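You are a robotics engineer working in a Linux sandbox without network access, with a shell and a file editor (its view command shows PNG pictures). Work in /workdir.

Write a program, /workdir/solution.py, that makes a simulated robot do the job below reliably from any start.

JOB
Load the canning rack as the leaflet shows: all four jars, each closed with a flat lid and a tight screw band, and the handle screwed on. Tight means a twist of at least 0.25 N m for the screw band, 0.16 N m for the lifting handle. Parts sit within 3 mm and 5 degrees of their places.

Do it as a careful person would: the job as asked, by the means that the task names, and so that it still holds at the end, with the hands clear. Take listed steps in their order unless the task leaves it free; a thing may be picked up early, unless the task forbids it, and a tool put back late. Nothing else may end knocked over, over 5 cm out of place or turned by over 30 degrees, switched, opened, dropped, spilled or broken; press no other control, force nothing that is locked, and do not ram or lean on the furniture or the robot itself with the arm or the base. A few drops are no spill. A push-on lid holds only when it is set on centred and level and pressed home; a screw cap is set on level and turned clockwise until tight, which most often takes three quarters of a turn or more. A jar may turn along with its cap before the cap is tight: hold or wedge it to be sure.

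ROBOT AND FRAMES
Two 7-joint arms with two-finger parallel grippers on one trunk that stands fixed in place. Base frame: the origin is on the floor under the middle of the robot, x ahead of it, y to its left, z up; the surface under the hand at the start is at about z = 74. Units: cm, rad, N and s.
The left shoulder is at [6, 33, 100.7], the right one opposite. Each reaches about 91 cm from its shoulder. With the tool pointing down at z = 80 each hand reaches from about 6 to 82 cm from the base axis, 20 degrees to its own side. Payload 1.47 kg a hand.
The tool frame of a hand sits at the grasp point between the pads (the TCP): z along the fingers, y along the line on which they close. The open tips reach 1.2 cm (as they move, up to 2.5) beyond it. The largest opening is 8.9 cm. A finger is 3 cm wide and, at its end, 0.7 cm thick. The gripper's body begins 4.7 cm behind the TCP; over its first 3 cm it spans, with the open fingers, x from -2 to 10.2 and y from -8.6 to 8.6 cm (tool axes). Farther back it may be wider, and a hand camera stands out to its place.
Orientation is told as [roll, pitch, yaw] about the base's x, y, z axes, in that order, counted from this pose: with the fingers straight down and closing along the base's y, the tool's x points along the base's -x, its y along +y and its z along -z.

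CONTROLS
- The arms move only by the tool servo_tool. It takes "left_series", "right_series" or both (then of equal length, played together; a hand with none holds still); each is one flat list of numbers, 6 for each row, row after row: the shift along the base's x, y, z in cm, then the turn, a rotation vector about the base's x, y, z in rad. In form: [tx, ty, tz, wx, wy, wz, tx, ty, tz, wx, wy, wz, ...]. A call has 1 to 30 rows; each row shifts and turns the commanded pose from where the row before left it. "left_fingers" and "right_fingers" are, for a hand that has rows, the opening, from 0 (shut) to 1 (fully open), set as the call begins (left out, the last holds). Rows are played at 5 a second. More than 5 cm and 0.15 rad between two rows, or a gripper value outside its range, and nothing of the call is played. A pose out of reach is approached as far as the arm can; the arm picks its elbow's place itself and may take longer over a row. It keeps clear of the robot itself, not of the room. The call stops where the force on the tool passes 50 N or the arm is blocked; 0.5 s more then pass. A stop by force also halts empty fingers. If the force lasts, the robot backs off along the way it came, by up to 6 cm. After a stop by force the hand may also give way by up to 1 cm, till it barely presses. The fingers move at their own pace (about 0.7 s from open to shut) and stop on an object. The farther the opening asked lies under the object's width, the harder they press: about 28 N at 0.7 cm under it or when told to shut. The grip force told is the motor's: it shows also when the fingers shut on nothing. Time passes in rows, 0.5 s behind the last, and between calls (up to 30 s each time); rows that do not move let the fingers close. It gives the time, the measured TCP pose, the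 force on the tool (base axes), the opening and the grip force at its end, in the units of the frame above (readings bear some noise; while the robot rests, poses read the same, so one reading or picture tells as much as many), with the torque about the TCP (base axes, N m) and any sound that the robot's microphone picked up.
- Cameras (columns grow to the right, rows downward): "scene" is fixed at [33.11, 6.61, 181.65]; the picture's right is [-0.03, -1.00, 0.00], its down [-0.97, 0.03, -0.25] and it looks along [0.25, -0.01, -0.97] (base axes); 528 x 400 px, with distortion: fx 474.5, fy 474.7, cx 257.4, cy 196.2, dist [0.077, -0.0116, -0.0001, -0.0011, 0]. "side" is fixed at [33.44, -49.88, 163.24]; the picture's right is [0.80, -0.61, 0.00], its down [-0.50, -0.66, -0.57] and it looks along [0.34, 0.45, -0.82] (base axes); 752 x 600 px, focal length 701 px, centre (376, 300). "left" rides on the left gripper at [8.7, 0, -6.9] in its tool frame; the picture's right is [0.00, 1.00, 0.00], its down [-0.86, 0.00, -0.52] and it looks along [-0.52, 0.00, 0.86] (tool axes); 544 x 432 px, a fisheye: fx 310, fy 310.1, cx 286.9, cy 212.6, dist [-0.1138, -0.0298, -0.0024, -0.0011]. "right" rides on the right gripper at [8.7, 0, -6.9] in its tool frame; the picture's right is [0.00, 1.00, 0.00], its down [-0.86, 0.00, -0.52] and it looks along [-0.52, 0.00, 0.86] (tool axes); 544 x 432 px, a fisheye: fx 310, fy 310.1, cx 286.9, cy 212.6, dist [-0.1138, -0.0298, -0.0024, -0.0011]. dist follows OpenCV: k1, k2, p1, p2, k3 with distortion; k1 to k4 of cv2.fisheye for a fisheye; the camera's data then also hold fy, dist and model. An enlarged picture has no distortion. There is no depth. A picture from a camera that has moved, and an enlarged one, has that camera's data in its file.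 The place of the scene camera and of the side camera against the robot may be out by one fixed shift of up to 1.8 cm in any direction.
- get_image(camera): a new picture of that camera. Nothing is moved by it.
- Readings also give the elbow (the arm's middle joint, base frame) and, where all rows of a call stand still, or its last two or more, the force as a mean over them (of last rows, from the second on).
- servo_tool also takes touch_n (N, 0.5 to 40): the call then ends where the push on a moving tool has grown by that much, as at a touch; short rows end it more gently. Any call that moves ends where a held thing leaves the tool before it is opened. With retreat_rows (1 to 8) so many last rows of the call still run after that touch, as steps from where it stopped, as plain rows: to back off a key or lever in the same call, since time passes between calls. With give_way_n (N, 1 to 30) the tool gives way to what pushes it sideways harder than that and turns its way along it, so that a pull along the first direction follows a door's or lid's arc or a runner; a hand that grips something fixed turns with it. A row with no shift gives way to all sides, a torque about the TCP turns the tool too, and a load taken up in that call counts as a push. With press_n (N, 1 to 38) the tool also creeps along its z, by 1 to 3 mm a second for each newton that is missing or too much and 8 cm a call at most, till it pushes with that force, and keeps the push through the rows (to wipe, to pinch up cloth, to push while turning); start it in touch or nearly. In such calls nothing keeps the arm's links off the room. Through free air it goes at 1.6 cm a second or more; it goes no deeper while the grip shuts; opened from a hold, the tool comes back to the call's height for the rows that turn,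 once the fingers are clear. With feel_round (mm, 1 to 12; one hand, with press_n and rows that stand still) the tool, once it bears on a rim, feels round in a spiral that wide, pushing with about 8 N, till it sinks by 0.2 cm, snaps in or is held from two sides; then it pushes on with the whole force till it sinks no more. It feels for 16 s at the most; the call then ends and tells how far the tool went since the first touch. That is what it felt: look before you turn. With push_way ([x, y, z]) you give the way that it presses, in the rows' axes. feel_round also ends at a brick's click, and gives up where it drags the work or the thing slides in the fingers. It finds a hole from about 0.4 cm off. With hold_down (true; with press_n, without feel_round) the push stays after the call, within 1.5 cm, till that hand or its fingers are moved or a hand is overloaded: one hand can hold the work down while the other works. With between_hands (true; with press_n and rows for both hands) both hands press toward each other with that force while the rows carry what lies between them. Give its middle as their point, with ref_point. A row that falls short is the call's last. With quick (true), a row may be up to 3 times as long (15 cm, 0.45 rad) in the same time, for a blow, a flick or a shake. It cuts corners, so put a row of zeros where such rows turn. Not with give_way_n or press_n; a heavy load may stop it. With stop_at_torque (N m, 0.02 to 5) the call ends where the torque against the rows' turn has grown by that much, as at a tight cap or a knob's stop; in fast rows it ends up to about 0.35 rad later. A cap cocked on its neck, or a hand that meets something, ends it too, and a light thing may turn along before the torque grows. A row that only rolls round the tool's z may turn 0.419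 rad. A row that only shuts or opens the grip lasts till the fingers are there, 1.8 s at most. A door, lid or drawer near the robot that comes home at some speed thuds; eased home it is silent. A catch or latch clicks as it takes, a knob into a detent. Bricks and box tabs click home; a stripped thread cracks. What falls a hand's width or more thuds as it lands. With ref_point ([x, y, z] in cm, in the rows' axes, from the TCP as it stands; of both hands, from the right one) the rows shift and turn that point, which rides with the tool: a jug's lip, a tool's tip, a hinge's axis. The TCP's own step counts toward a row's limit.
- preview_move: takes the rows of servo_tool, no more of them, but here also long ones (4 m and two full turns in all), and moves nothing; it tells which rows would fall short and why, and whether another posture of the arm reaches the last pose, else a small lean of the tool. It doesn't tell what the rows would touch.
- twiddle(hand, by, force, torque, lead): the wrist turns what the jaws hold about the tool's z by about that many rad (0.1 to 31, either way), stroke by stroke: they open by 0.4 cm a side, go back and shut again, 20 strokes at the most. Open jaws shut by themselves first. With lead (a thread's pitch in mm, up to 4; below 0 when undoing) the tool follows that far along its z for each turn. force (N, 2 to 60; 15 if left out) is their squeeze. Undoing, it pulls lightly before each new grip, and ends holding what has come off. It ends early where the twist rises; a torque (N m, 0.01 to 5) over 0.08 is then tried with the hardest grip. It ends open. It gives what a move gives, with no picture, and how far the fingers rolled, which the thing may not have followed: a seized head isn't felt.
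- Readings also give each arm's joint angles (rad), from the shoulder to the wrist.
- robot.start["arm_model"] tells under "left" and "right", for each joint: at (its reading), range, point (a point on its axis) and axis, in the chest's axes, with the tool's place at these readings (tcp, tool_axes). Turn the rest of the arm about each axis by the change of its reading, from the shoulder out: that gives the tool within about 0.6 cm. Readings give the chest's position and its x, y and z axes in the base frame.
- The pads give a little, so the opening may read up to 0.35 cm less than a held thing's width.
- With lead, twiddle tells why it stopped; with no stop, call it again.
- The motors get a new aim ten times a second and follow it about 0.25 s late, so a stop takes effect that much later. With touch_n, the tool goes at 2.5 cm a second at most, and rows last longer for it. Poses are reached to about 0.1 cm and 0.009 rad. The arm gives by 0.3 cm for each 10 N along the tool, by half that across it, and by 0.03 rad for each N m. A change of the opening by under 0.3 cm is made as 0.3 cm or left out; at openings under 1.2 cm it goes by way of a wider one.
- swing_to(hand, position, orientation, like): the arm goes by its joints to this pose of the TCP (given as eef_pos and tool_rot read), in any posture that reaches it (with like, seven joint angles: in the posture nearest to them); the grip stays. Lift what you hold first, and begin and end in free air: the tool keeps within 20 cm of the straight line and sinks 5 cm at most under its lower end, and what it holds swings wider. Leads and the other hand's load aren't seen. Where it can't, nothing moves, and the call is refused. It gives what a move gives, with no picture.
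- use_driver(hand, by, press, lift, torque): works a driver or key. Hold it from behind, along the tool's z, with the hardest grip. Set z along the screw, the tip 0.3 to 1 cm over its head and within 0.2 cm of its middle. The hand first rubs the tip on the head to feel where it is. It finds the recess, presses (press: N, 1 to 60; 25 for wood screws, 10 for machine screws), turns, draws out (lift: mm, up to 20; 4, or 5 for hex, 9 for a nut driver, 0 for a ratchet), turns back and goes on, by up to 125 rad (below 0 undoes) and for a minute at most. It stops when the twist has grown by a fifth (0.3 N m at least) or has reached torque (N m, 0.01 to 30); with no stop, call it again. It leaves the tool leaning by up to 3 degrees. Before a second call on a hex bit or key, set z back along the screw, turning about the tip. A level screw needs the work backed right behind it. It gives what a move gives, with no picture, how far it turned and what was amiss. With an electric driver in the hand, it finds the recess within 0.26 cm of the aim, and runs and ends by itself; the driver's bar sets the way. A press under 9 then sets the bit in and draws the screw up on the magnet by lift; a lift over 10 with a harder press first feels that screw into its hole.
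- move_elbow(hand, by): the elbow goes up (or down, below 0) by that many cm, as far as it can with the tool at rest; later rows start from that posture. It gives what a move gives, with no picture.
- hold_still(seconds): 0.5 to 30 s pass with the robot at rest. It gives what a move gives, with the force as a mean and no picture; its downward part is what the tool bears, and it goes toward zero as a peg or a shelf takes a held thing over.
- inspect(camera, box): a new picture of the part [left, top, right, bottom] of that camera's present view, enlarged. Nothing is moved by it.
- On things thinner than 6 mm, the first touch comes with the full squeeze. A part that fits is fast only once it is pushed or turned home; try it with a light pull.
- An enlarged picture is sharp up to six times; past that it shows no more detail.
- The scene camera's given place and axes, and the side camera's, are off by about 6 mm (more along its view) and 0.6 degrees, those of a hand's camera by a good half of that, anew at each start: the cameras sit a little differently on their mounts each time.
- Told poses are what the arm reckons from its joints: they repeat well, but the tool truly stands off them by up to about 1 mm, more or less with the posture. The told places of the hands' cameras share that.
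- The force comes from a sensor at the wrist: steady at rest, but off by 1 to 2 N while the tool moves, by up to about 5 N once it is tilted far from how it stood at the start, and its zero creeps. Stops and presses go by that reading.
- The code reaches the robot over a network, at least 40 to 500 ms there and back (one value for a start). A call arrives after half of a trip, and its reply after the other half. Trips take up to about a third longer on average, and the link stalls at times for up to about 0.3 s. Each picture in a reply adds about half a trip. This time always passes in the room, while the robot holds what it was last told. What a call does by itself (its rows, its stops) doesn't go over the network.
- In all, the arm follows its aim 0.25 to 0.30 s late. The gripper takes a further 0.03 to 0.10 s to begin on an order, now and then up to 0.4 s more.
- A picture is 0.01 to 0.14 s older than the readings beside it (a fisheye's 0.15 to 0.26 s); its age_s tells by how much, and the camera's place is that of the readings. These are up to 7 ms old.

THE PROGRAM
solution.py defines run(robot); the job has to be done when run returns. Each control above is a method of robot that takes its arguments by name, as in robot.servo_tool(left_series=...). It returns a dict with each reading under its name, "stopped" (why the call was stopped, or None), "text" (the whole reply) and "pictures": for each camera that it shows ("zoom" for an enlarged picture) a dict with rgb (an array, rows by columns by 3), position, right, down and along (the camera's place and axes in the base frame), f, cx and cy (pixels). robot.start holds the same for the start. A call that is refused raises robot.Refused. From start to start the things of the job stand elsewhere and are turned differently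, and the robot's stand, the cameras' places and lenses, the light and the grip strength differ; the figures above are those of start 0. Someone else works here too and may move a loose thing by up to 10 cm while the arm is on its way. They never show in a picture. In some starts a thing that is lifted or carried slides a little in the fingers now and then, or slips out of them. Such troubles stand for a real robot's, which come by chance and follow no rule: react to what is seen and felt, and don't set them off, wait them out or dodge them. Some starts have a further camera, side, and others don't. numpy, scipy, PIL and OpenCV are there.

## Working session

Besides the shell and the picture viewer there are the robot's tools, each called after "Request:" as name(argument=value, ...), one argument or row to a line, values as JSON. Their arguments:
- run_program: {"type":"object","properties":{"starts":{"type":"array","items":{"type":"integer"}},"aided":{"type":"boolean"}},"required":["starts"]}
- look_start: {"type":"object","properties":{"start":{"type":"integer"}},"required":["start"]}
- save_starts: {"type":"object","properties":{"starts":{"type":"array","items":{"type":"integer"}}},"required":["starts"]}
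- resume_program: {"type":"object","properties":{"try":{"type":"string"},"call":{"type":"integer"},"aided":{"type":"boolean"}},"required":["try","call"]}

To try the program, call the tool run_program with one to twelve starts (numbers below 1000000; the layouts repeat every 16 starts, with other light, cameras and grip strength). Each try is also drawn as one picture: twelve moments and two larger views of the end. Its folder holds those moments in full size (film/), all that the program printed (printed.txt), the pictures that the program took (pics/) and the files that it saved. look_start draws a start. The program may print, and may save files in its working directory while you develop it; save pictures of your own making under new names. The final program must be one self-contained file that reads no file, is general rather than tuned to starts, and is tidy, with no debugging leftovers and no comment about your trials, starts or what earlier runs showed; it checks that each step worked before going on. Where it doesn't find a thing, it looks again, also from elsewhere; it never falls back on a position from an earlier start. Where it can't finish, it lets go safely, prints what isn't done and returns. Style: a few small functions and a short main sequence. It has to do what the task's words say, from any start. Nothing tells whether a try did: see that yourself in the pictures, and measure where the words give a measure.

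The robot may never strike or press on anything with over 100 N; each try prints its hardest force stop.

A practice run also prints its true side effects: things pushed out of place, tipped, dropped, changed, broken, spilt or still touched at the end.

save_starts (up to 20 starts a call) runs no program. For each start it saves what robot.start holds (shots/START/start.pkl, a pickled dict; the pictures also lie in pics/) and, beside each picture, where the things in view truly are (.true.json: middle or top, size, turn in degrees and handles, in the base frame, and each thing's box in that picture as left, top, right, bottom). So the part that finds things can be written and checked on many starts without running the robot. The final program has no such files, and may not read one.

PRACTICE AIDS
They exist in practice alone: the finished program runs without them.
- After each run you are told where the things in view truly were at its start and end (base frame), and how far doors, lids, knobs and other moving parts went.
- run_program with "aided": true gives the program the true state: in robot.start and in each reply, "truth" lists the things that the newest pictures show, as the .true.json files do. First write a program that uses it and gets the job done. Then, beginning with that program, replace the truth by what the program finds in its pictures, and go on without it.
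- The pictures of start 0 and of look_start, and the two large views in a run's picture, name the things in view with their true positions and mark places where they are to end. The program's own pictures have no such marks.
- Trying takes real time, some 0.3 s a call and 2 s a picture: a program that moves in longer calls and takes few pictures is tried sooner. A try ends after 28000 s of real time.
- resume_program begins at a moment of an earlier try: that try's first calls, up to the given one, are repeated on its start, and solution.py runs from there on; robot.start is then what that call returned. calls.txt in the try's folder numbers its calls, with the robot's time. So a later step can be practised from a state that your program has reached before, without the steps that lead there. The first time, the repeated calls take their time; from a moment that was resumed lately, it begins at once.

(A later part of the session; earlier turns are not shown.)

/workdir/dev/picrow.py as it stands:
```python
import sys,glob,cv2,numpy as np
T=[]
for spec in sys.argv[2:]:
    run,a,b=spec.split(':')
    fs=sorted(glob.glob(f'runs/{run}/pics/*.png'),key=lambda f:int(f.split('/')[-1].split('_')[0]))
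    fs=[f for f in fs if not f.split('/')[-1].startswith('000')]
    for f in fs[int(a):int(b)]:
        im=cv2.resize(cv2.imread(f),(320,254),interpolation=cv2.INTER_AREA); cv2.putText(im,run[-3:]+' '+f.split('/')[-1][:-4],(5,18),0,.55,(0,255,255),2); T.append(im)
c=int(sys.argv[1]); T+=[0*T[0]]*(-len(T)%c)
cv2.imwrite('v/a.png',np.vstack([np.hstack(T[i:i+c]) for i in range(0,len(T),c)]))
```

Request:
run_program(
  starts=[304,305,306,307,308,309,310,311,312,313,314,315],
)

```text
start 304: the program ran to its end; ended at 890 s after 512 calls; force stops 0; side effects: none; picture: runs/063_start304/film.png
truly, at the start (base frame, cm): canning rack middle [69.5, 8.1, 75.4], turned 105.0 degrees; canning jar middle [70.3, 33.3, 77.3], turned -16.0 degrees; flat lid middle [52.0, 17.0, 76.2], turned -90.0 degrees; canning jar middle [66.4, 25.3, 77.3], turned -177.0 degrees; flat lid middle [52.0, 9.0, 76.2], turned -90.0 degrees; canning jar middle [79.8, 46.5, 77.3], turned 151.0 degrees; flat lid middle [52.0, 1.0, 76.2], turned -90.0 degrees; canning jar middle [86.8, 34.0, 77.3], turned 166.0 degrees; flat lid middle [52.0, -7.0, 76.2], turned -90.0 degrees; screw band middle [61.1, -14.5, 74.7], turned -176.0 degrees; screw band middle [80.7, -21.1, 74.7], turned -177.0 degrees; screw band middle [42.1, -3.6, 74.7], turned 98.0 degrees; screw band middle [51.7, -17.6, 74.7], turned 9.0 degrees; lifting handle middle [63.0, -36.6, 75.7], turned 157.0 degrees; lid stand middle [52.0, 5.0, 75.0], turned -90.0 degrees
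truly, at the end (base frame, cm): canning rack middle [69.6, 7.7, 75.4], turned 104.0 degrees; canning jar middle [75.3, 4.3, 78.2], turned -102.0 degrees; flat lid middle [55.5, 15.2, 74.6], turned -119.0 degrees; canning jar middle [66.2, 2.1, 78.2], turned 114.0 degrees; flat lid middle [75.4, 4.3, 81.5], turned -149.0 degrees; canning jar middle [73.1, 13.3, 78.2], turned 125.0 degrees; flat lid middle [66.3, 2.0, 81.5], turned -115.0 degrees; canning jar middle [63.9, 11.2, 78.2], turned 147.0 degrees; flat lid middle [73.1, 13.3, 81.5], turned -66.0 degrees; screw band middle [66.2, 2.1, 81.2], turned 67.0 degrees; screw band middle [75.3, 4.3, 81.2], turned 39.0 degrees; screw band middle [58.1, 33.9, 74.7], turned 125.0 degrees; screw band middle [51.7, -17.6, 74.7], turned 9.0 degrees; lifting handle middle [63.0, -36.6, 75.7], turned 157.0 degrees
Not done: a screw band could not be put in its place. Not yet on the rack: 2 x screw band, 1 x lifting handle.

start 305: the program ran to its end; ended at 1107 s after 504 calls; force stops 0; side effects: none; picture: runs/063_start305/film.png
truly, at the start (base frame, cm): canning rack middle [71.7, -4.6, 75.4], turned 100.0 degrees; canning jar middle [60.3, 12.9, 77.3], turned -52.0 degrees; flat lid middle [51.5, 3.6, 76.2], turned -95.0 degrees; canning jar middle [72.8, 34.1, 77.3], turned -32.0 degrees; flat lid middle [50.8, -4.4, 76.2], turned -95.0 degrees; canning jar middle [60.9, 25.0, 77.3], turned 80.0 degrees; flat lid middle [50.0, -12.3, 76.2], turned -95.0 degrees; canning jar middle [81.0, 12.5, 77.3], turned 159.0 degrees; flat lid middle [49.3, -20.3, 76.2], turned -95.0 degrees; screw band middle [61.6, -25.6, 74.7], turned 8.0 degrees; screw band middle [60.9, -36.5, 74.7],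 turned -91.0 degrees; screw band middle [76.2, -25.4, 74.7], turned 98.0 degrees; screw band middle [78.9, -38.1, 74.7], turned -98.0 degrees; lifting handle middle [63.9, -41.7, 75.7], turned 55.0 degrees; lid stand middle [50.4, -8.3, 75.0], turned -95.0 degrees
truly, at the end (base frame, cm): canning rack middle [72.7, -4.5, 75.4], turned 92.0 degrees; canning jar middle [68.3, -9.3, 78.2], turned -120.0 degrees; flat lid middle [67.9, 0.0, 81.5], turned -169.0 degrees; canning jar middle [77.3, 0.4, 78.2], turned -103.0 degrees; flat lid middle [77.7, -9.1, 81.5], turned -139.0 degrees; canning jar middle [67.9, 0.0, 78.2], turned -5.0 degrees; flat lid middle [68.3, -9.2, 81.5], turned -150.0 degrees; canning jar middle [77.7, -9.0, 78.2], turned 107.0 degrees; flat lid middle [77.4, 0.5, 81.5], turned -119.0 degrees; screw band middle [68.3, -9.3, 81.2], turned -126.0 degrees; screw band middle [67.9, 0.0, 81.2], turned 144.0 degrees; screw band middle [77.7, -9.0, 81.2], turned -25.0 degrees; screw band middle [77.3, 0.4, 81.2], turned 149.0 degrees; lifting handle middle [72.7, -4.5, 81.6], turned -143.0 degrees

start 306: the program ran to its end; ended at 997 s after 481 calls; force stops 0; side effects: none; picture: runs/063_start306/film.png
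truly, at the start (base frame, cm): canning rack middle [70.7, 2.4, 75.4], turned 174.0 degrees; canning jar middle [88.1, 30.2, 77.3], turned 174.0 degrees; flat lid middle [51.3, 19.0, 76.2], turned -91.0 degrees; canning jar middle [62.2, 18.6, 77.3], turned -87.0 degrees; flat lid middle [51.1, 11.0, 76.2], turned -91.0 degrees; canning jar middle [78.3, 26.1, 77.3], turned -52.0 degrees; flat lid middle [50.9, 3.0, 76.2], turned -91.0 degrees; canning jar middle [55.8, 28.1, 77.3], turned -81.0 degrees; flat lid middle [50.7, -5.0, 76.2], turned -91.0 degrees; screw band middle [76.5, -22.7, 74.7], turned 87.0 degrees; screw band middle [66.0, -23.8, 74.7], turned 171.0 degrees; screw band middle [59.6, -13.8, 74.7], turned -177.0 degrees; screw band middle [55.2, -40.7, 74.7], turned -48.0 degrees; lifting handle middle [45.3, -20.2, 75.7], turned -160.0 degrees; lid stand middle [51.0, 7.0, 75.0], turned -91.0 degrees
truly, at the end (base frame, cm): canning rack middle [71.1, 2.2, 75.4], turned 172.0 degrees; canning jar middle [76.3, 6.2, 78.2], turned 121.0 degrees; flat lid middle [67.1, 7.5, 81.5], turned -132.0 degrees; canning jar middle [75.2, -3.1, 78.2], turned -128.0 degrees; flat lid middle [76.4, 6.3, 81.5], turned -106.0 degrees; canning jar middle [65.8, -1.8, 78.2], turned -131.0 degrees; flat lid middle [75.1, -3.0, 81.5], turned -127.0 degrees; canning jar middle [67.1, 7.5, 78.2], turned -128.0 degrees; flat lid middle [65.9, -1.8, 81.5], turned -149.0 degrees; screw band middle [76.3, 6.2, 81.2], turned -22.0 degrees; screw band middle [65.8, -1.8, 81.2], turned 38.0 degrees; screw band middle [75.2, -3.1, 81.2], turned 68.0 degrees; screw band middle [67.1, 7.5, 81.2], turned -133.0 degrees; lifting handle middle [71.1, 2.2, 81.6], turned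 -131.0 degrees

start 307: the program ran to its end; ended at 1014 s after 467 calls; force stops 0; side effects: none; picture: runs/063_start307/film.png
truly, at the start (base frame, cm): canning rack middle [67.7, 5.4, 75.4], turned 4.0 degrees; canning jar middle [37.5, -6.3, 77.3], turned -167.0 degrees; flat lid middle [48.3, 12.1, 76.2], turned -90.0 degrees; canning jar middle [69.1, 23.8, 77.3], turned -21.0 degrees; flat lid middle [48.3, 4.1, 76.2], turned -90.0 degrees; canning jar middle [80.8, 27.8, 77.3], turned -42.0 degrees; flat lid middle [48.3, -3.9, 76.2], turned -90.0 degrees; canning jar middle [56.8, 21.3, 77.3], turned 169.0 degrees; flat lid middle [48.3, -11.9, 76.2], turned -90.0 degrees; screw band middle [90.3, -35.4, 74.7], turned 18.0 degrees; screw band middle [51.8, -21.3, 74.7], turned 97.0 degrees; screw band middle [71.9, -18.2, 74.7], turned 98.0 degrees; screw band middle [74.4, -26.7, 74.7], turned 70.0 degrees; lifting handle middle [59.4, -38.7, 75.7], turned 3.0 degrees; lid stand middle [48.3, 0.1, 75.0], turned -90.0 degrees
truly, at the end (base frame, cm): canning rack middle [68.3, 5.1, 75.4], turned 0.0 degrees; canning jar middle [63.6, 9.8, 78.2], turned 169.0 degrees; flat lid middle [73.1, 9.8, 81.5], turned -118.0 degrees; canning jar middle [73.1, 0.5, 78.2], turned -141.0 degrees; flat lid middle [73.1, 0.5, 81.5], turned 173.0 degrees; canning jar middle [73.0, 9.9, 78.2], turned -99.0 degrees; flat lid middle [63.7, 0.4, 81.5], turned -127.0 degrees; canning jar middle [63.7, 0.4, 78.2], turned 104.0 degrees; flat lid middle [63.6, 9.8, 81.5], turned -119.0 degrees; screw band middle [63.6, 9.8, 81.2], turned -95.0 degrees; screw band middle [63.7, 0.4, 81.2], turned -35.0 degrees; screw band middle [73.1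, 0.5, 81.2], turned -60.0 degrees; screw band middle [73.0, 9.9, 81.2], turned -50.0 degrees; lifting handle middle [68.3, 5.1, 81.6], turned -142.0 degrees

start 308: the program ran to its end; ended at 1046 s after 501 calls; force stops 0; side effects: none; picture: runs/063_start308/film.png
truly, at the start (base frame, cm): canning rack middle [73.3, -14.2, 75.4], turned -92.0 degrees; canning jar middle [73.2, 2.3, 77.3], turned 119.0 degrees; flat lid middle [51.7, 5.3, 76.2], turned -108.0 degrees; canning jar middle [61.5, 30.6, 77.3], turned 140.0 degrees; flat lid middle [49.2, -2.3, 76.2], turned -108.0 degrees; canning jar middle [63.5, 11.5, 77.3], turned 137.0 degrees; flat lid middle [46.7, -9.9, 76.2], turned -108.0 degrees; canning jar middle [46.0, 15.9, 77.3], turned 52.0 degrees; flat lid middle [44.2, -17.5, 76.2], turned -108.0 degrees; screw band middle [58.4, -46.5, 74.7], turned 15.0 degrees; screw band middle [64.1, -31.8, 74.7], turned -16.0 degrees; screw band middle [74.0, -29.9, 74.7], turned -85.0 degrees; screw band middle [89.7, -40.0, 74.7], turned 28.0 degrees; lifting handle middle [46.7, -35.9, 75.7], turned -46.0 degrees; lid stand middle [48.0, -6.1, 75.0], turned -108.0 degrees
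truly, at the end (base frame, cm): canning rack middle [73.4, -13.8, 75.4], turned -102.0 degrees; canning jar middle [77.1, -19.3, 78.2], turned -18.0 degrees; flat lid middle [69.7, -8.3, 81.5], turned 124.0 degrees; canning jar middle [69.7, -8.3, 78.2], turned 0.0 degrees; flat lid middle [79.1, -10.0, 81.5], turned 156.0 degrees; canning jar middle [67.9, -17.4, 78.2], turned 69.0 degrees; flat lid middle [77.1, -19.3, 81.5], turned 119.0 degrees; canning jar middle [79.0, -10.1, 78.2], turned -59.0 degrees; flat lid middle [67.9, -17.3, 81.5], turned -160.0 degrees; screw band middle [69.7, -8.3, 81.2], turned -155.0 degrees; screw band middle [67.9, -17.4, 81.2], turned -142.0 degrees; screw band middle [77.1, -19.3, 81.2], turned 63.0 degrees; screw band middle [79.0, -10.1, 81.2], turned -123.0 degrees; lifting handle middle [73.4, -13.8, 81.6], turned -167.0 degrees

start 309: the program ran to its end; ended at 1015 s after 523 calls; force stops 0; side effects: none; picture: runs/063_start309/film.png
truly, at the start (base frame, cm): canning rack middle [70.4, -6.7, 75.4], turned -2.0 degrees; canning jar middle [60.3, 16.3, 77.3], turned 67.0 degrees; flat lid middle [49.9, 6.7, 76.2], turned -90.0 degrees; canning jar middle [65.0, 29.3, 77.3], turned 100.0 degrees; flat lid middle [50.0, -1.3, 76.2], turned -90.0 degrees; canning jar middle [39.3, -5.8, 77.3], turned 139.0 degrees; flat lid middle [50.0, -9.3, 76.2], turned -90.0 degrees; canning jar middle [75.1, 17.2, 77.3], turned -9.0 degrees; flat lid middle [50.0, -17.3, 76.2], turned -90.0 degrees; screw band middle [55.8, -36.1, 74.7], turned 65.0 degrees; screw band middle [66.3, -31.4, 74.7], turned -62.0 degrees; screw band middle [79.4, -28.9, 74.7], turned 76.0 degrees; screw band middle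 [55.2, -27.1, 74.7], turned 150.0 degrees; lifting handle middle [80.4, -44.7, 75.7], turned 102.0 degrees; lid stand middle [50.0, -5.3, 75.0], turned -90.0 degrees
truly, at the end (base frame, cm): canning rack middle [70.8, -5.8, 75.4], turned -12.0 degrees; canning jar middle [76.4, -2.2, 78.2], turned -22.0 degrees; flat lid middle [67.2, -0.2, 81.5], turned -157.0 degrees; canning jar middle [67.2, -0.3, 78.2], turned 23.0 degrees; flat lid middle [76.4, -2.1, 81.5], turned -171.0 degrees; canning jar middle [65.2, -9.5, 78.2], turned 70.0 degrees; flat lid middle [74.6, -11.3, 81.5], turned -171.0 degrees; canning jar middle [74.5, -11.4, 78.2], turned -102.0 degrees; flat lid middle [65.2, -9.5, 81.5], turned -141.0 degrees; screw band middle [67.2, -0.3, 81.2], turned -35.0 degrees; screw band middle [76.4, -2.2, 81.2], turned 162.0 degrees; screw band middle [74.5, -11.4, 81.2], turned -65.0 degrees; screw band middle [65.2, -9.5, 81.2], turned -11.0 degrees; lifting handle middle [70.8, -5.8, 81.6], turned -78.0 degrees

start 310: the program ran to its end; ended at 1227 s after 562 calls; force stops 0; side effects: none; picture: runs/063_start310/film.png
truly, at the start (base frame, cm): canning rack middle [68.7, 4.6, 75.4], turned 12.0 degrees; canning jar middle [44.0, 3.6, 77.3], turned 152.0 degrees; flat lid middle [52.0, 12.0, 76.2], turned -90.0 degrees; canning jar middle [69.6, 28.2, 77.3], turned -75.0 degrees; flat lid middle [52.0, 4.0, 76.2], turned -90.0 degrees; canning jar middle [84.3, 28.5, 77.3], turned 62.0 degrees; flat lid middle [52.0, -4.0, 76.2], turned -90.0 degrees; canning jar middle [59.9, 25.1, 77.3], turned -123.0 degrees; flat lid middle [52.0, -12.0, 76.2], turned -90.0 degrees; screw band middle [69.9, -23.5, 74.7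], turned 162.0 degrees; screw band middle [61.6, -39.7, 74.7], turned -120.0 degrees; screw band middle [68.8, -12.1, 74.7], turned -89.0 degrees; screw band middle [85.3, -34.2, 74.7], turned 178.0 degrees; lifting handle middle [79.8, -41.6, 75.7], turned -9.0 degrees; lid stand middle [52.0, 0.0, 75.0], turned -90.0 degrees
truly, at the end (base frame, cm): canning rack middle [71.1, 5.2, 75.4], turned -2.0 degrees; canning jar middle [66.1, 0.7, 78.2], turned 82.0 degrees; flat lid middle [75.8, 9.7, 81.5], turned 38.0 degrees; canning jar middle [75.6, 0.4, 78.2], turned -168.0 degrees; flat lid middle [75.6, 0.4, 81.5], turned -155.0 degrees; canning jar middle [66.5, 10.0, 78.2], turned -12.0 degrees; flat lid middle [66.2, 0.6, 81.5], turned -149.0 degrees; canning jar middle [75.9, 9.7, 78.2], turned -10.0 degrees; flat lid middle [66.5, 10.0, 81.5], turned -123.0 degrees; screw band middle [66.1, 0.7, 81.2], turned 40.0 degrees; screw band middle [66.5, 10.0, 81.2], turned 144.0 degrees; screw band middle [75.6, 0.4, 81.2], turned 108.0 degrees; screw band middle [75.9, 9.7, 81.2], turned -117.0 degrees; lifting handle middle [71.1, 5.2, 81.6], turned -161.0 degrees

start 311: the program ran to its end; ended at 1044 s after 538 calls; force stops 0; side effects: none; picture: runs/063_start311/film.png
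truly, at the start (base frame, cm): canning rack middle [70.9, 4.4, 75.4], turned 176.0 degrees; canning jar middle [42.0, 18.9, 77.3], turned -108.0 degrees; flat lid middle [55.0, 8.4, 76.2], turned -95.0 degrees; canning jar middle [78.0, 31.0, 77.3], turned -52.0 degrees; flat lid middle [54.3, 0.4, 76.2], turned -95.0 degrees; canning jar middle [54.8, 20.8, 77.3], turned -174.0 degrees; flat lid middle [53.6, -7.6, 76.2], turned -95.0 degrees; canning jar middle [65.8, 26.7, 77.3], turned 51.0 degrees; flat lid middle [52.8, -15.5, 76.2], turned -95.0 degrees; screw band middle [70.8, -27.8, 74.7], turned -154.0 degrees; screw band middle [55.5, -26.4, 74.7], turned 24.0 degrees; screw band middle [74.9, -16.3, 74.7], turned -102.0 degrees; screw band middle [91.2, -36.8, 74.7], turned 163.0 degrees; lifting handle middle [53.2, -39.1, 75.7], turned 40.0 degrees; lid stand middle [53.9, -3.6, 75.0], turned -95.0 degrees
truly, at the end (base frame, cm): canning rack middle [72.6, 4.3, 75.4], turned 166.0 degrees; canning jar middle [69.0, 9.9, 78.2], turned -170.0 degrees; flat lid middle [76.0, -1.5, 81.5], turned -138.0 degrees; canning jar middle [78.2, 7.8, 78.2], turned -179.0 degrees; flat lid middle [69.0, 9.9, 81.5], turned -141.0 degrees; canning jar middle [66.9, 0.8, 78.2], turned 113.0 degrees; flat lid middle [67.0, 0.7, 81.5], turned -143.0 degrees; canning jar middle [76.0, -1.4, 78.2], turned 0.0 degrees; flat lid middle [78.3, 7.7, 81.5], turned 180.0 degrees; screw band middle [66.9, 0.8, 81.2], turned 79.0 degrees; screw band middle [78.2, 7.8, 81.2], turned -147.0 degrees; screw band middle [76.0, -1.4, 81.2], turned 140.0 degrees; screw band middle [69.0, 9.9, 81.2], turned 43.0 degrees; lifting handle middle [72.6, 4.3, 81.6], turned -133.0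 degrees

start 312: the program ran to its end; ended at 1082 s after 488 calls; force stops 0; side effects: none; picture: runs/063_start312/film.png
truly, at the start (base frame, cm): canning rack middle [69.6, -6.1, 75.4], turned -82.0 degrees; canning jar middle [65.8, 10.8, 77.3], turned 148.0 degrees; flat lid middle [52.5, -2.7, 76.2], turned -92.0 degrees; canning jar middle [56.1, 23.0, 77.3], turned -11.0 degrees; flat lid middle [52.2, -10.7, 76.2], turned -92.0 degrees; canning jar middle [86.2, 20.6, 77.3], turned -97.0 degrees; flat lid middle [51.9, -18.7, 76.2], turned -92.0 degrees; canning jar middle [76.0, 18.3, 77.3], turned -29.0 degrees; flat lid middle [51.6, -26.7, 76.2], turned -92.0 degrees; screw band middle [76.4, -23.5, 74.7], turned 144.0 degrees; screw band middle [87.1, -41.2, 74.7], turned 59.0 degrees; screw band middle [42.6, -8.0, 74.7], turned 75.0 degrees; screw band middle [59.0, -35.3, 74.7], turned 86.0 degrees; lifting handle middle [67.7, -27.8, 75.7], turned -104.0 degrees; lid stand middle [52.0, -14.7, 75.0], turned -92.0 degrees
truly, at the end (base frame, cm): canning rack middle [70.6, -5.6, 75.4], turned -91.0 degrees; canning jar middle [65.9, -10.2, 78.2], turned 79.0 degrees; flat lid middle [75.3, -10.4, 81.5], turned 120.0 degrees; canning jar middle [65.9, -0.9, 78.2], turned -76.0 degrees; flat lid middle [66.0, -10.1, 81.5], turned -165.0 degrees; canning jar middle [75.3, -0.9, 78.2], turned 173.0 degrees; flat lid middle [65.9, -0.8, 81.5], turned -141.0 degrees; canning jar middle [75.3, -10.4, 78.2], turned 176.0 degrees; flat lid middle [75.3, -0.8, 81.5], turned -149.0 degrees; screw band middle [65.9, -10.2, 81.2], turned 5.0 degrees; screw band middle [75.3, -0.9, 81.2], turned -80.0 degrees; screw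 band middle [65.9, -0.9, 81.2], turned -68.0 degrees; screw band middle [75.3, -10.4, 81.2], turned -128.0 degrees; lifting handle middle [70.6, -5.6, 81.6], turned -167.0 degrees

start 313: the program ran to its end; ended at 1004 s after 510 calls; force stops 0; side effects: none; picture: runs/063_start313/film.png
truly, at the start (base frame, cm): canning rack middle [69.5, -3.9, 75.4], turned -173.0 degrees; canning jar middle [71.9, 32.4, 77.3], turned 129.0 degrees; flat lid middle [52.9, 10.0, 76.2], turned -90.0 degrees; canning jar middle [82.8, 23.0, 77.3], turned 154.0 degrees; flat lid middle [52.9, 2.0, 76.2], turned -90.0 degrees; canning jar middle [71.5, 20.7, 77.3], turned 118.0 degrees; flat lid middle [52.8, -6.0, 76.2], turned -90.0 degrees; canning jar middle [56.5, 26.9, 77.3], turned 93.0 degrees; flat lid middle [52.8, -14.0, 76.2], turned -90.0 degrees; screw band middle [38.2, -12.6, 74.7], turned -7.0 degrees; screw band middle [61.5, -47.9, 74.7], turned -166.0 degrees; screw band middle [89.3, -34.7, 74.7], turned -29.0 degrees; screw band middle [69.1, -36.2, 74.7], turned -32.0 degrees; lifting handle middle [78.6, -25.0, 75.7], turned -15.0 degrees; lid stand middle [52.9, -2.0, 75.0], turned -90.0 degrees
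truly, at the end (base frame, cm): canning rack middle [69.7, -3.9, 75.4], turned -175.0 degrees; canning jar middle [73.9, 1.2, 78.2], turned 43.0 degrees; flat lid middle [74.0, 1.3, 81.5], turned -151.0 degrees; canning jar middle [74.9, -8.1, 78.2], turned 21.0 degrees; flat lid middle [64.7, 0.3, 81.5], turned 178.0 degrees; canning jar middle [65.5, -8.9, 78.2], turned 41.0 degrees; flat lid middle [65.6, -8.8, 81.5], turned -162.0 degrees; canning jar middle [64.6, 0.3, 78.2], turned -24.0 degrees; flat lid middle [75.0, -8.1, 81.5], turned 168.0 degrees; screw band middle [64.6, 0.3, 81.2], turned -173.0 degrees; screw band middle [73.9, 1.2, 81.2], turned 77.0 degrees; screw band middle [74.9, -8.1, 81.2], turned 144.0 degrees; screw band middle [65.5, -8.9, 81.2], turned -157.0 degrees; lifting handle middle [69.7, -3.9, 81.6], turned -132.0 degrees

start 314: the program ran to its end; ended at 1147 s after 470 calls; force stops 0; side effects: none; picture: runs/063_start314/film.png
truly, at the start (base frame, cm): canning rack middle [69.5, 13.6, 75.4], turned 157.0 degrees; canning jar middle [42.9, 20.3, 77.3], turned 97.0 degrees; flat lid middle [51.6, 21.7, 76.2], turned -91.0 degrees; canning jar middle [74.3, 32.1, 77.3], turned 110.0 degrees; flat lid middle [51.4, 13.7, 76.2], turned -91.0 degrees; canning jar middle [60.4, 32.0, 77.3], turned 83.0 degrees; flat lid middle [51.3, 5.7, 76.2], turned -91.0 degrees; canning jar middle [82.9, 37.9, 77.3], turned 20.0 degrees; flat lid middle [51.1, -2.2, 76.2], turned -91.0 degrees; screw band middle [81.8, -32.5, 74.7], turned 28.0 degrees; screw band middle [52.9, -13.1, 74.7], turned -4.0 degrees; screw band middle [68.9, -37.2, 74.7], turned 100.0 degrees; screw band middle [56.8, -33.8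, 74.7], turned -83.0 degrees; lifting handle middle [67.8, -17.9, 75.7], turned 59.0 degrees; lid stand middle [51.4, 9.7, 75.0], turned -91.0 degrees
truly, at the end (base frame, cm): canning rack middle [69.6, 13.4, 75.4], turned 148.0 degrees; canning jar middle [68.0, 19.9, 78.2], turned 49.0 degrees; flat lid middle [76.1, 15.0, 81.5], turned -138.0 degrees; canning jar middle [71.2, 6.9, 78.2], turned 34.0 degrees; flat lid middle [63.2, 11.8, 81.5], turned -114.0 degrees; canning jar middle [63.2, 11.9, 78.2], turned 26.0 degrees; flat lid middle [71.3, 6.9, 81.5], turned -134.0 degrees; canning jar middle [76.0, 15.0, 78.2], turned -42.0 degrees; flat lid middle [68.0, 19.8, 81.5], turned -125.0 degrees; screw band middle [76.0, 15.0, 81.2], turned -78.0 degrees; screw band middle [71.2, 6.9, 81.2], turned -133.0 degrees; screw band middle [68.0, 19.9, 81.2], turned -8.0 degrees; screw band middle [63.2, 11.9, 81.2], turned -178.0 degrees; lifting handle middle [69.6, 13.4, 81.6], turned -147.0 degrees

start 315: the program ran to its end; ended at 1063 s after 482 calls; force stops 0; side effects: none; picture: runs/063_start315/film.png
truly, at the start (base frame, cm): canning rack middle [72.6, -9.9, 75.4], turned 122.0 degrees; canning jar middle [39.9, -6.4, 77.3], turned -171.0 degrees; flat lid middle [48.3, 3.9, 76.2], turned -89.0 degrees; canning jar middle [55.1, 13.8, 77.3], turned 161.0 degrees; flat lid middle [48.5, -4.1, 76.2], turned -89.0 degrees; canning jar middle [68.5, 13.3, 77.3], turned -168.0 degrees; flat lid middle [48.7, -12.1, 76.2], turned -89.0 degrees; canning jar middle [80.3, 12.8, 77.3], turned -125.0 degrees; flat lid middle [48.8, -20.1, 76.2], turned -89.0 degrees; screw band middle [61.8, -29.7, 74.7], turned -11.0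 degrees; screw band middle [66.7, -37.7, 74.7], turned -165.0 degrees; screw band middle [73.7, -48.6, 74.7], turned 84.0 degrees; screw band middle [80.4, -36.8, 74.7], turned -2.0 degrees; lifting handle middle [39.8, -34.6, 75.7], turned 53.0 degrees; lid stand middle [48.6, -8.1, 75.0], turned -89.0 degrees
truly, at the end (base frame, cm): canning rack middle [73.0, -9.6, 75.4], turned 121.0 degrees; canning jar middle [66.5, -8.1, 78.2], turned 133.0 degrees; flat lid middle [66.5, -8.0, 81.5], turned -148.0 degrees; canning jar middle [74.6, -3.2, 78.2], turned 0.0 degrees; flat lid middle [74.6, -3.2, 81.5], turned 120.0 degrees; canning jar middle [71.4, -16.1, 78.2], turned 134.0 degrees; flat lid middle [79.4, -11.1, 81.5], turned -127.0 degrees; canning jar middle [79.4, -11.2, 78.2], turned -156.0 degrees; flat lid middle [71.5, -16.1, 81.5], turned -123.0 degrees; screw band middle [71.4, -16.1, 81.2], turned -134.0 degrees; screw band middle [74.6, -3.2, 81.2], turned -15.0 degrees; screw band middle [66.5, -8.1, 81.2], turned -18.0 degrees; screw band middle [79.4, -11.2, 81.2], turned -96.0 degrees; lifting handle middle [73.0, -9.6, 81.6], turned -145.0 degrees
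```

```bash
cd /workdir && ls runs/063_start304/pics | head -120 | tr '\n' ' '; echo; head -c 1500 runs/063_start304/calls.txt; echo; grep -c . runs/063_start304/calls.txt; grep -n get_image runs/063_start304/calls.txt | cut -c1-60 | head -60 | tr '\n' ';'
```

```text
000_left.json 000_left.png 000_right.json 000_right.png 000_scene.json 000_scene.png 000_side.json 000_side.png 004_scene.json 004_scene.png 006_left.json 006_left.png 009_left.json 009_left.png 011_left.json 011_left.png 017_right.json 017_right.png 019_right.json 019_right.png 022_right.json 022_right.png 026_scene.json 026_scene.png 027_scene.json 027_scene.png 028_scene.json 028_scene.png 030_left.json 030_left.png 033_left.json 033_left.png 039_left.json 039_left.png 046_left.json 046_left.png 048_left.json 048_left.png 055_left.json 055_left.png 061_left.json 061_left.png 064_left.json 064_left.png 070_left.json 070_left.png 078_left.json 078_left.png 081_left.json 081_left.png 087_left.json 087_left.png 093_left.json 093_left.png 095_left.json 095_left.png 101_left.json 101_left.png 107_left.json 107_left.png 109_left.json 109_left.png 115_left.json 115_left.png 121_left.json 121_left.png 123_left.json 123_left.png 129_left.json 129_left.png 134_left.json 134_left.png 137_left.json 137_left.png 142_left.json 142_left.png 148_left.json 148_left.png 153_right.json 153_right.png 158_right.json 158_right.png 164_right.json 164_right.png 168_left.json 168_left.png 177_left.json 177_left.png 185_left.json 185_left.png 195_left.json 195_left.png 208_left.json 208_left.png 212_right.json 212_right.png 218_right.json 218_right.png 223_right.json 223_right.png 225_right.json 225_right.png 230_left.json 230_left.png 238_left.json 238_left.png 245_left.json 245_left.png 253_left.json 253_left.png 263_left.json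 263_left.png 284_left.json 284_left.png 303_left.json 303_left.png 305_left.json 305_left.png 311_left.json 311_left.png 
1 3.5 s swing_to
2 7.0 s swing_to
3 7.1 s get_image
4 11.0 s servo_tool
5 11.2 s get_image
6 13.8 s servo_tool
7 14.0 s get_image
8 16.6 s servo_tool
9 16.8 s get_image
10 19.6 s servo_tool
11 22.6 s swing_to
12 26.8 s servo_tool
13 27.0 s get_image
14 29.6 s servo_tool
15 29.8 s get_image
16 32.4 s servo_tool
17 32.6 s get_image
18 35.1 s servo_tool
19 37.9 s swing_to
20 38.1 s get_image
21 39.2 s get_image
22 39.8 s get_image
23 43.6 s servo_tool
24 43.8 s get_image
25 45.6 s servo_tool
26 45.8 s get_image
27 47.2 s servo_tool
28 50.1 s servo_tool
29 51.9 s servo_tool
30 55.4 s servo_tool
31 55.6 s get_image
32 57.0 s servo_tool
33 60.9 s servo_tool
34 62.8 s servo_tool
35 64.3 s servo_tool
36 64.5 s get_image
37 67.6 s servo_tool
38 67.8 s get_image
39 69.2 s servo_tool
40 72.1 s servo_tool
41 73.7 s servo_tool
42 77.2 s servo_tool
43 77.4 s get_image
44 78.8 s servo_tool
45 82.8 s servo_tool
46 84.6 s servo_tool
47 86.1 s servo_tool
48 86.3 s get_image
49 89.4 s servo_tool
50 89.6 s get_image
51 91.1 s servo_tool
52 94.0 s servo_tool
53 95.8 s servo_tool
54 99.5 s servo_tool
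55 99.7 s get_image
56 101.1 s servo_tool
57 103.4 s servo_tool
58 121.7 s servo_tool
59 124.0 s servo_tool
60 125.7 s servo_tool
61 125.8 s get_image
62 129.2 s servo_tool
63 129.3 s get_image
64 131.0 s servo_tool
65 133.9 s servo_tool
66 135.9 s servo_tool
67 139.7 s servo_tool
68 139.9 s get_image
69 141.3 s servo_tool
70 145.3 s servo_tool
71 147.2 s servo_tool
72 148.9 s servo_tool
73 149.1 s ge
512
3:3 7.1 s get_image;5:5 11.2 s get_image;7:7 14.0 s get_image;9:9 16.8 s get_image;13:13 27.0 s get_image;15:15 29.8 s get_image;17:17 32.6 s get_image;20:20 38.1 s get_image;21:21 39.2 s get_image;22:22 39.8 s get_image;24:24 43.8 s get_image;26:26 45.8 s get_image;31:31 55.6 s get_image;36:36 64.5 s get_image;38:38 67.8 s get_image;43:43 77.4 s get_image;48:48 86.3 s get_image;50:50 89.6 s get_image;55:55 99.7 s get_image;61:61 125.8 s get_image;63:63 129.3 s get_image;68:68 139.9 s get_image;73:73 149.1 s get_image;75:75 152.0 s get_image;80:80 159.1 s get_image;85:85 166.7 s get_image;87:87 169.4 s get_image;92:92 177.7 s get_image;97:97 185.7 s get_image;99:99 188.8 s get_image;104:104 196.3 s get_image;109:109 203.9 s get_image;111:111 206.6 s get_image;116:116 215.1 s get_image;121:121 223.0 s get_image;125:125 231.2 s get_image;130:130 239.5 s get_image;135:135 248.2 s get_image;139:139 257.4 s get_image;146:146 276.1 s get_image;153:153 294.0 s get_image;162:162 313.9 s get_image;174:174 334.5 s get_image;178:178 342.9 s get_image;183:183 352.7 s get_image;188:188 361.6 s get_image;190:190 363.5 s get_image;194:194 371.9 s get_image;201:201 387.6 s get_image;208:208 403.3 s get_image;215:215 419.4 s get_image;224:224 436.6 s get_image;244:244 469.2 s get_image;262:262 499.0 s get_image;264:264 502.6 s get_image;269:269 512.1 s get_image;274:274 520.8 s get_image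;276:276 522.5 s get_image;281:281 529.5 s get_image;283:283 531.4 s get_image;
```

View /workdir/runs/063_start304/film.png

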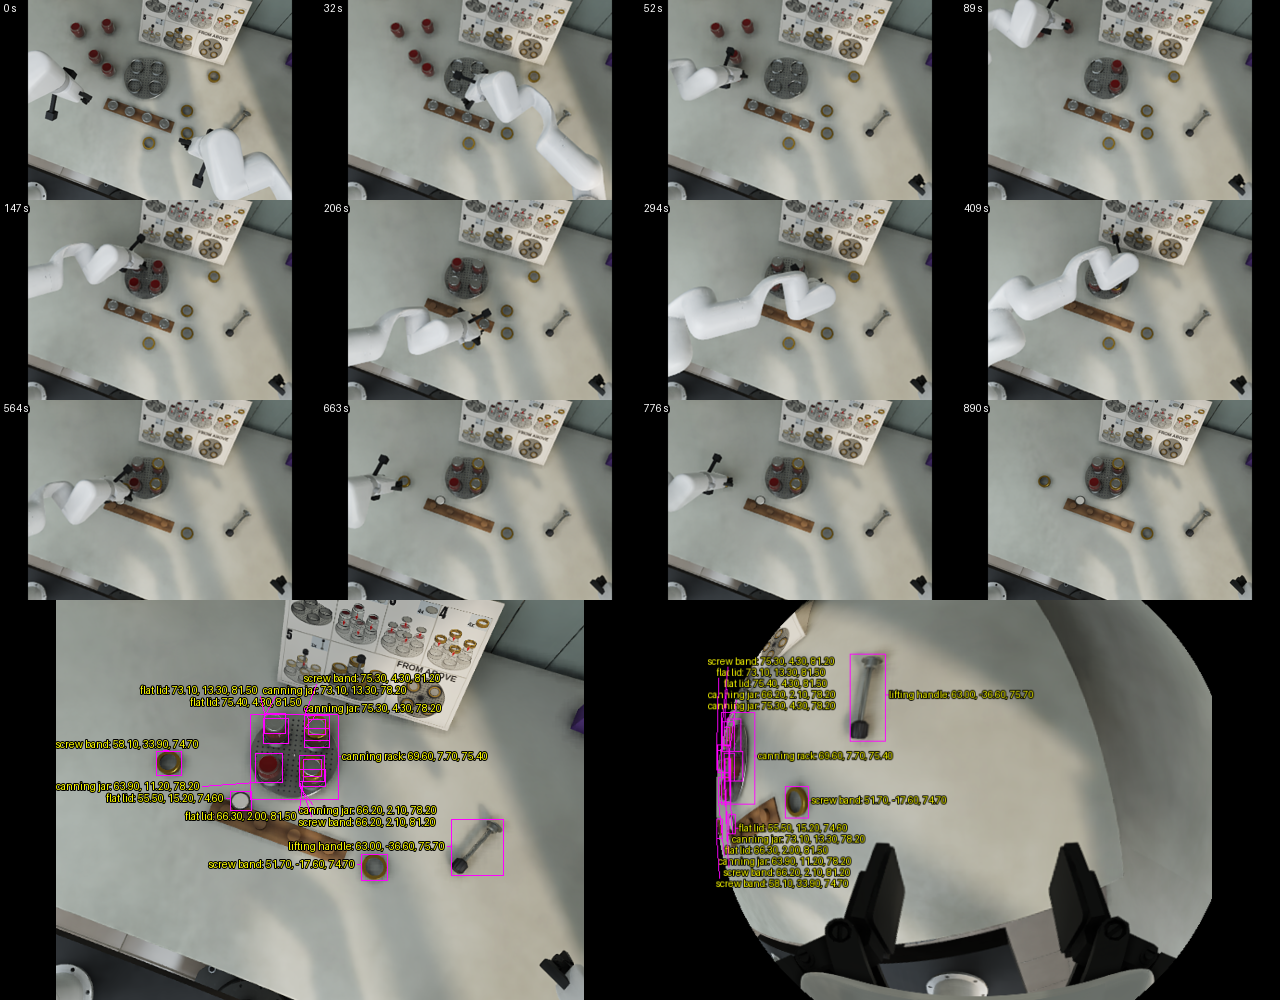

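```bash
cd /workdir && ls runs/063_start304/pics/*.png | sed 's/.*\///' | grep -v ^000 | awk '{print NR-1":"$0}' | sed -n 60,90p | tr '\n' ' '; sed -n 260,310p runs/063_start304/calls.txt | tr '\n' ';'; python3 dev/picrow.py 4 063_start304:61:77
```

```text
59:325_left.png 60:327_left.png 61:330_left.png 62:337_left.png 63:339_left.png 64:344_left.png 65:346_left.png 66:349_left.png 67:351_left.png 68:356_left.png 69:358_left.png 70:363_left.png 71:365_left.png 72:367_left.png 73:369_left.png 74:375_left.png 75:377_left.png 76:382_left.png 77:384_left.png 78:386_left.png 79:388_left.png 80:394_left.png 81:396_left.png 82:401_left.png 83:403_left.png 84:405_left.png 85:407_left.png 86:412_left.png 87:415_left.png 88:420_left.png 89:422_left.png 260 496.5 s servo_tool;261 498.8 s servo_tool;262 499.0 s get_image;263 502.4 s servo_tool;264 502.6 s get_image;265 504.8 s servo_tool;266 506.6 s servo_tool;267 508.4 s servo_tool;268 511.9 s servo_tool;269 512.1 s get_image;270 514.1 s servo_tool;271 517.2 s servo_tool;272 519.1 s servo_tool;273 520.6 s servo_tool;274 520.8 s get_image;275 522.3 s servo_tool;276 522.5 s get_image;277 523.9 s servo_tool;278 525.8 s servo_tool;279 527.4 s servo_tool;280 529.3 s servo_tool;281 529.5 s get_image;282 531.2 s servo_tool;283 531.4 s get_image;284 533.1 s servo_tool;285 533.3 s get_image;286 535.0 s servo_tool;287 535.1 s get_image;288 538.5 s servo_tool;289 539.6 s servo_tool;290 541.5 s servo_tool;291 543.6 s servo_tool;292 545.6 s swing_to;293 549.0 s servo_tool;294 549.2 s get_image;295 551.7 s servo_tool;296 551.9 s get_image;297 553.7 s servo_tool;298 555.6 s servo_tool;299 557.2 s servo_tool;300 560.5 s servo_tool;301 560.7 s get_image;302 562.4 s servo_tool;303 562.6 s get_image;304 564.3 s servo_tool;305 564.5 s get_image;306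 566.2 s servo_tool;307 566.4 s get_image;308 569.7 s servo_tool;309 572.2 s servo_tool;310 574.1 s servo_tool;
```

View /workdir/v/a.png

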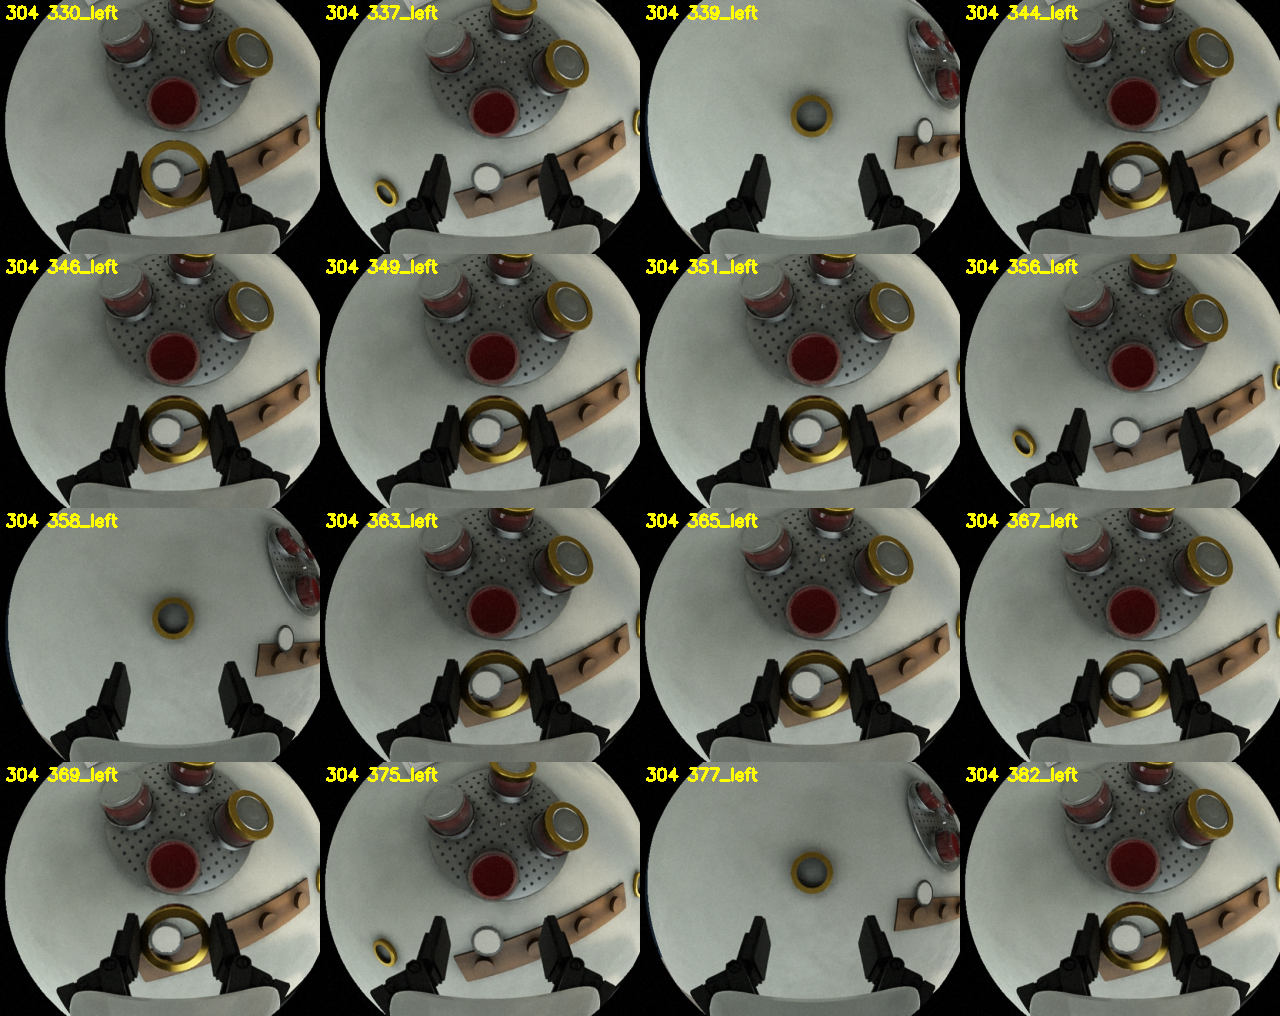

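```bash
cd /workdir && python3 dev/picrow.py 4 063_start304:52:62; python3 - <<'E'
import cv2,glob,numpy as np
fs=['303','305','311','318','325']
import os
ims=[cv2.imread(f) for f in sorted(glob.glob('runs/063_start304/pics/3[012]*_left.png'))][:6]
print([os.path.basename(f) for f in sorted(glob.glob('runs/063_start304/pics/3[012]*_left.png'))])
cv2.imwrite('v/b.png',np.vstack([np.hstack(ims[:3]),np.hstack(ims[3:6])]))
E
```

```text
['303_left.png', '305_left.png', '311_left.png', '316_left.png', '318_left.png', '323_left.png', '325_left.png', '327_left.png']
```

View /workdir/v/b.png

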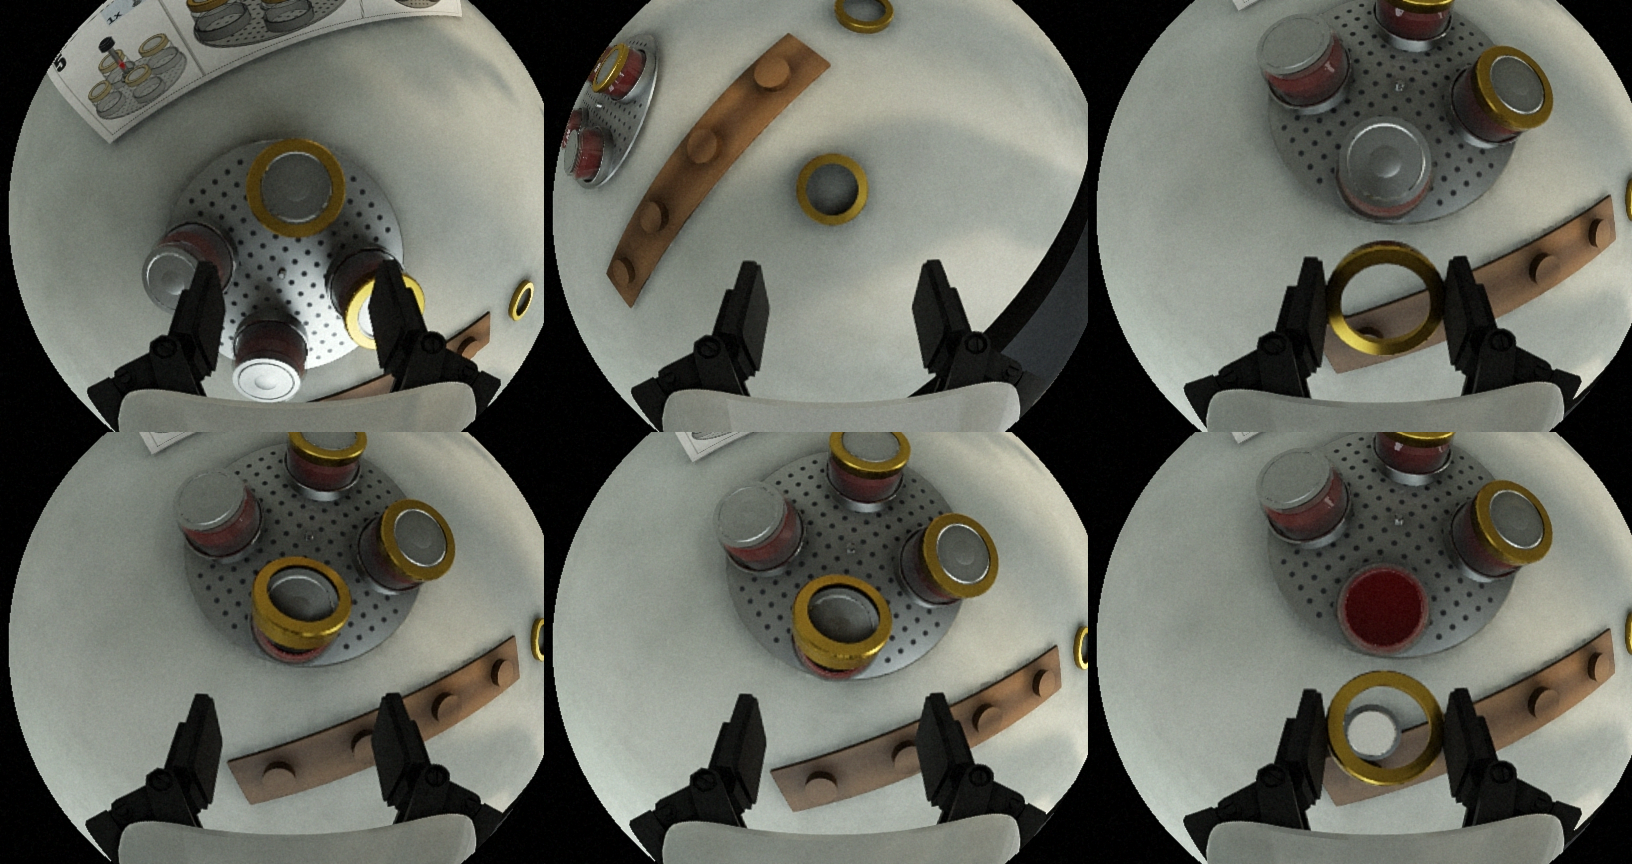

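```bash
cd /workdir && python3 - <<'E'
import cv2,glob,numpy as np
fs=['158_right','218_right','311_left','323_left','344_left','363_left','382_left','401_left']
ims=[]
for f in fs:
    im=cv2.imread(f'runs/063_start304/pics/{f}.png')[200:400,187:387]; im=cv2.resize(im,None,fx=2,fy=2,interpolation=cv2.INTER_CUBIC); cv2.putText(im,f,(5,20),0,.7,(0,255,255),2); ims.append(im)
cv2.imwrite('v/b.png',np.vstack([np.hstack(ims[:4]),np.hstack(ims[4:])]))
E
cat dev/wrap.py | head -80
```

```text
# ================= development wrapper
import pickle, traceback
np.set_printoptions(precision=2, suppress=True, linewidth=200)
LOG = open('trace.txt', 'w')
class Spy:
    def __init__(s, robot):
        s.r = robot; s.start = dict(robot.start); s.Refused = robot.Refused; s.n = 0; s.log = []; s.state = dict(robot.start); s.truth = None
    def __getattr__(s, name):
        def f(**k):
            r = getattr(s.r, name)(**k); s.n += 1; s.state.update(r)
            h = k.get('hand') or ('left' if 'left_series' in k else 'right')
            if name not in ('get_image', 'preview_move'):
                g = lambda x: np.array(r[h + '_' + x])
                print('      .', s.n, name[:5], h[0], [a for a in k if a not in ('left_series', 'right_series', 'push_way', 'hand', 'position', 'like', 'orientation')], g('eef_pos'), g('tool_rot'), 'F', g('ft_force'), 'T', g('wrist_torque'), g('finger_gap'), g('grip_force'), 'q', g('joint angles'), (r['stopped'] or '')[:60], file=LOG)
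            for line in r['text'].split('\n'):
                if any(x in line for x in ('reach', 'heard', 'sound', 'thud', 'click', 'crack', 'left the tool', 'blocked', 'passed', 'joint limit')):
                    print('   !!', s.n, name, line[:200], file=LOG)
            for p in r.get('pictures', {}).values():
                s.truth = r.get('truth')
                q = dict(p, truth=s.truth, n=s.n, cam=k.get('camera'), rgb=cv2.imencode('.png', p['rgb'])[1], mount=[h.mount for h in s.job.hands if h.name == k.get('camera')], rack=s.job.rack)
                s.log.append(q); print('      pic', len(s.log) - 1, s.n, k.get('camera'), file=LOG)
            return r
        return f
SPY = [None]
def short(a):
    if isinstance(a, Part): return a.name.split()[-1].upper()
    if isinstance(a, Hand): return a.name
    if isinstance(a, (View, Job)) or hasattr(a, '__next__'): return ''
    if isinstance(a, (list, tuple)): return '[' + ' '.join(short(x) for x in a) + ']'
    if isinstance(a, float): return f'{a:.3f}'
    return str(a)
def error(name, a, r):
    T = SPY[0].truth
    if not T or r is None: return ''
    if name in ('find', 'held_place'):
        part = [x for x in a if isinstance(x, Part)][0]
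        c = [np.array(t['centre']) - UP * part.height / 2 for t in T if t['name'] == part.name]
        return 'err ' + str(min((r - x for x in c), key=np.linalg.norm)) if c else 'err none'
    if name == 'find_rack':
        c = [t for t in T if t['name'] == 'canning rack']
        return 'err %s %.1f' % ((a[0].rack - c[0]['centre'])[:2], (np.degrees(a[0].yaw) - c[0]['yaw'] + 45) % 90 - 45) if c else ''
    return ''
def traced(f, name):
    def g(*a, **k):
        if name in ('install', 'tighten', 'stand', 'lift', 'set_down'): print('>>', SPY[0].n, name, *map(short, a), file=LOG)
        r = f(*a, **k); print('  =', SPY[0].n, name, *map(short, a), '->', short(r), error(name, a, r), file=LOG); LOG.flush(); return r
    return g
for name in 'calibrate search find_rack find pick seat place twist lift stand_up stand lay_across install tighten set_down grip free_spot centre_lid'.split():
    setattr(Job, name, traced(getattr(Job, name), name))
clear_heading = traced(clear_heading, 'clear_heading')
held_place = traced(held_place, 'held_place')
def session(robot, body):
    spy = SPY[0] = Spy(robot); job = spy.job = Job(spy)
    try:
        body(job); print('DONE', spy.n); print('DONE', file=LOG)
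    except Exception as e:
        print('FAILED', spy.n, repr(e)[:200]); print('FAILED', traceback.format_exc(), file=LOG)
    try:
        [job.withdraw(h) for h in job.hands]; r = spy.get_image(camera='scene')
        for t in r.get('truth') or []: print('END', t, file=LOG)
    finally:
        pickle.dump(spy.log, open('log.pkl', 'wb')); LOG.close()
def run(robot): session(robot, load_rack)
```

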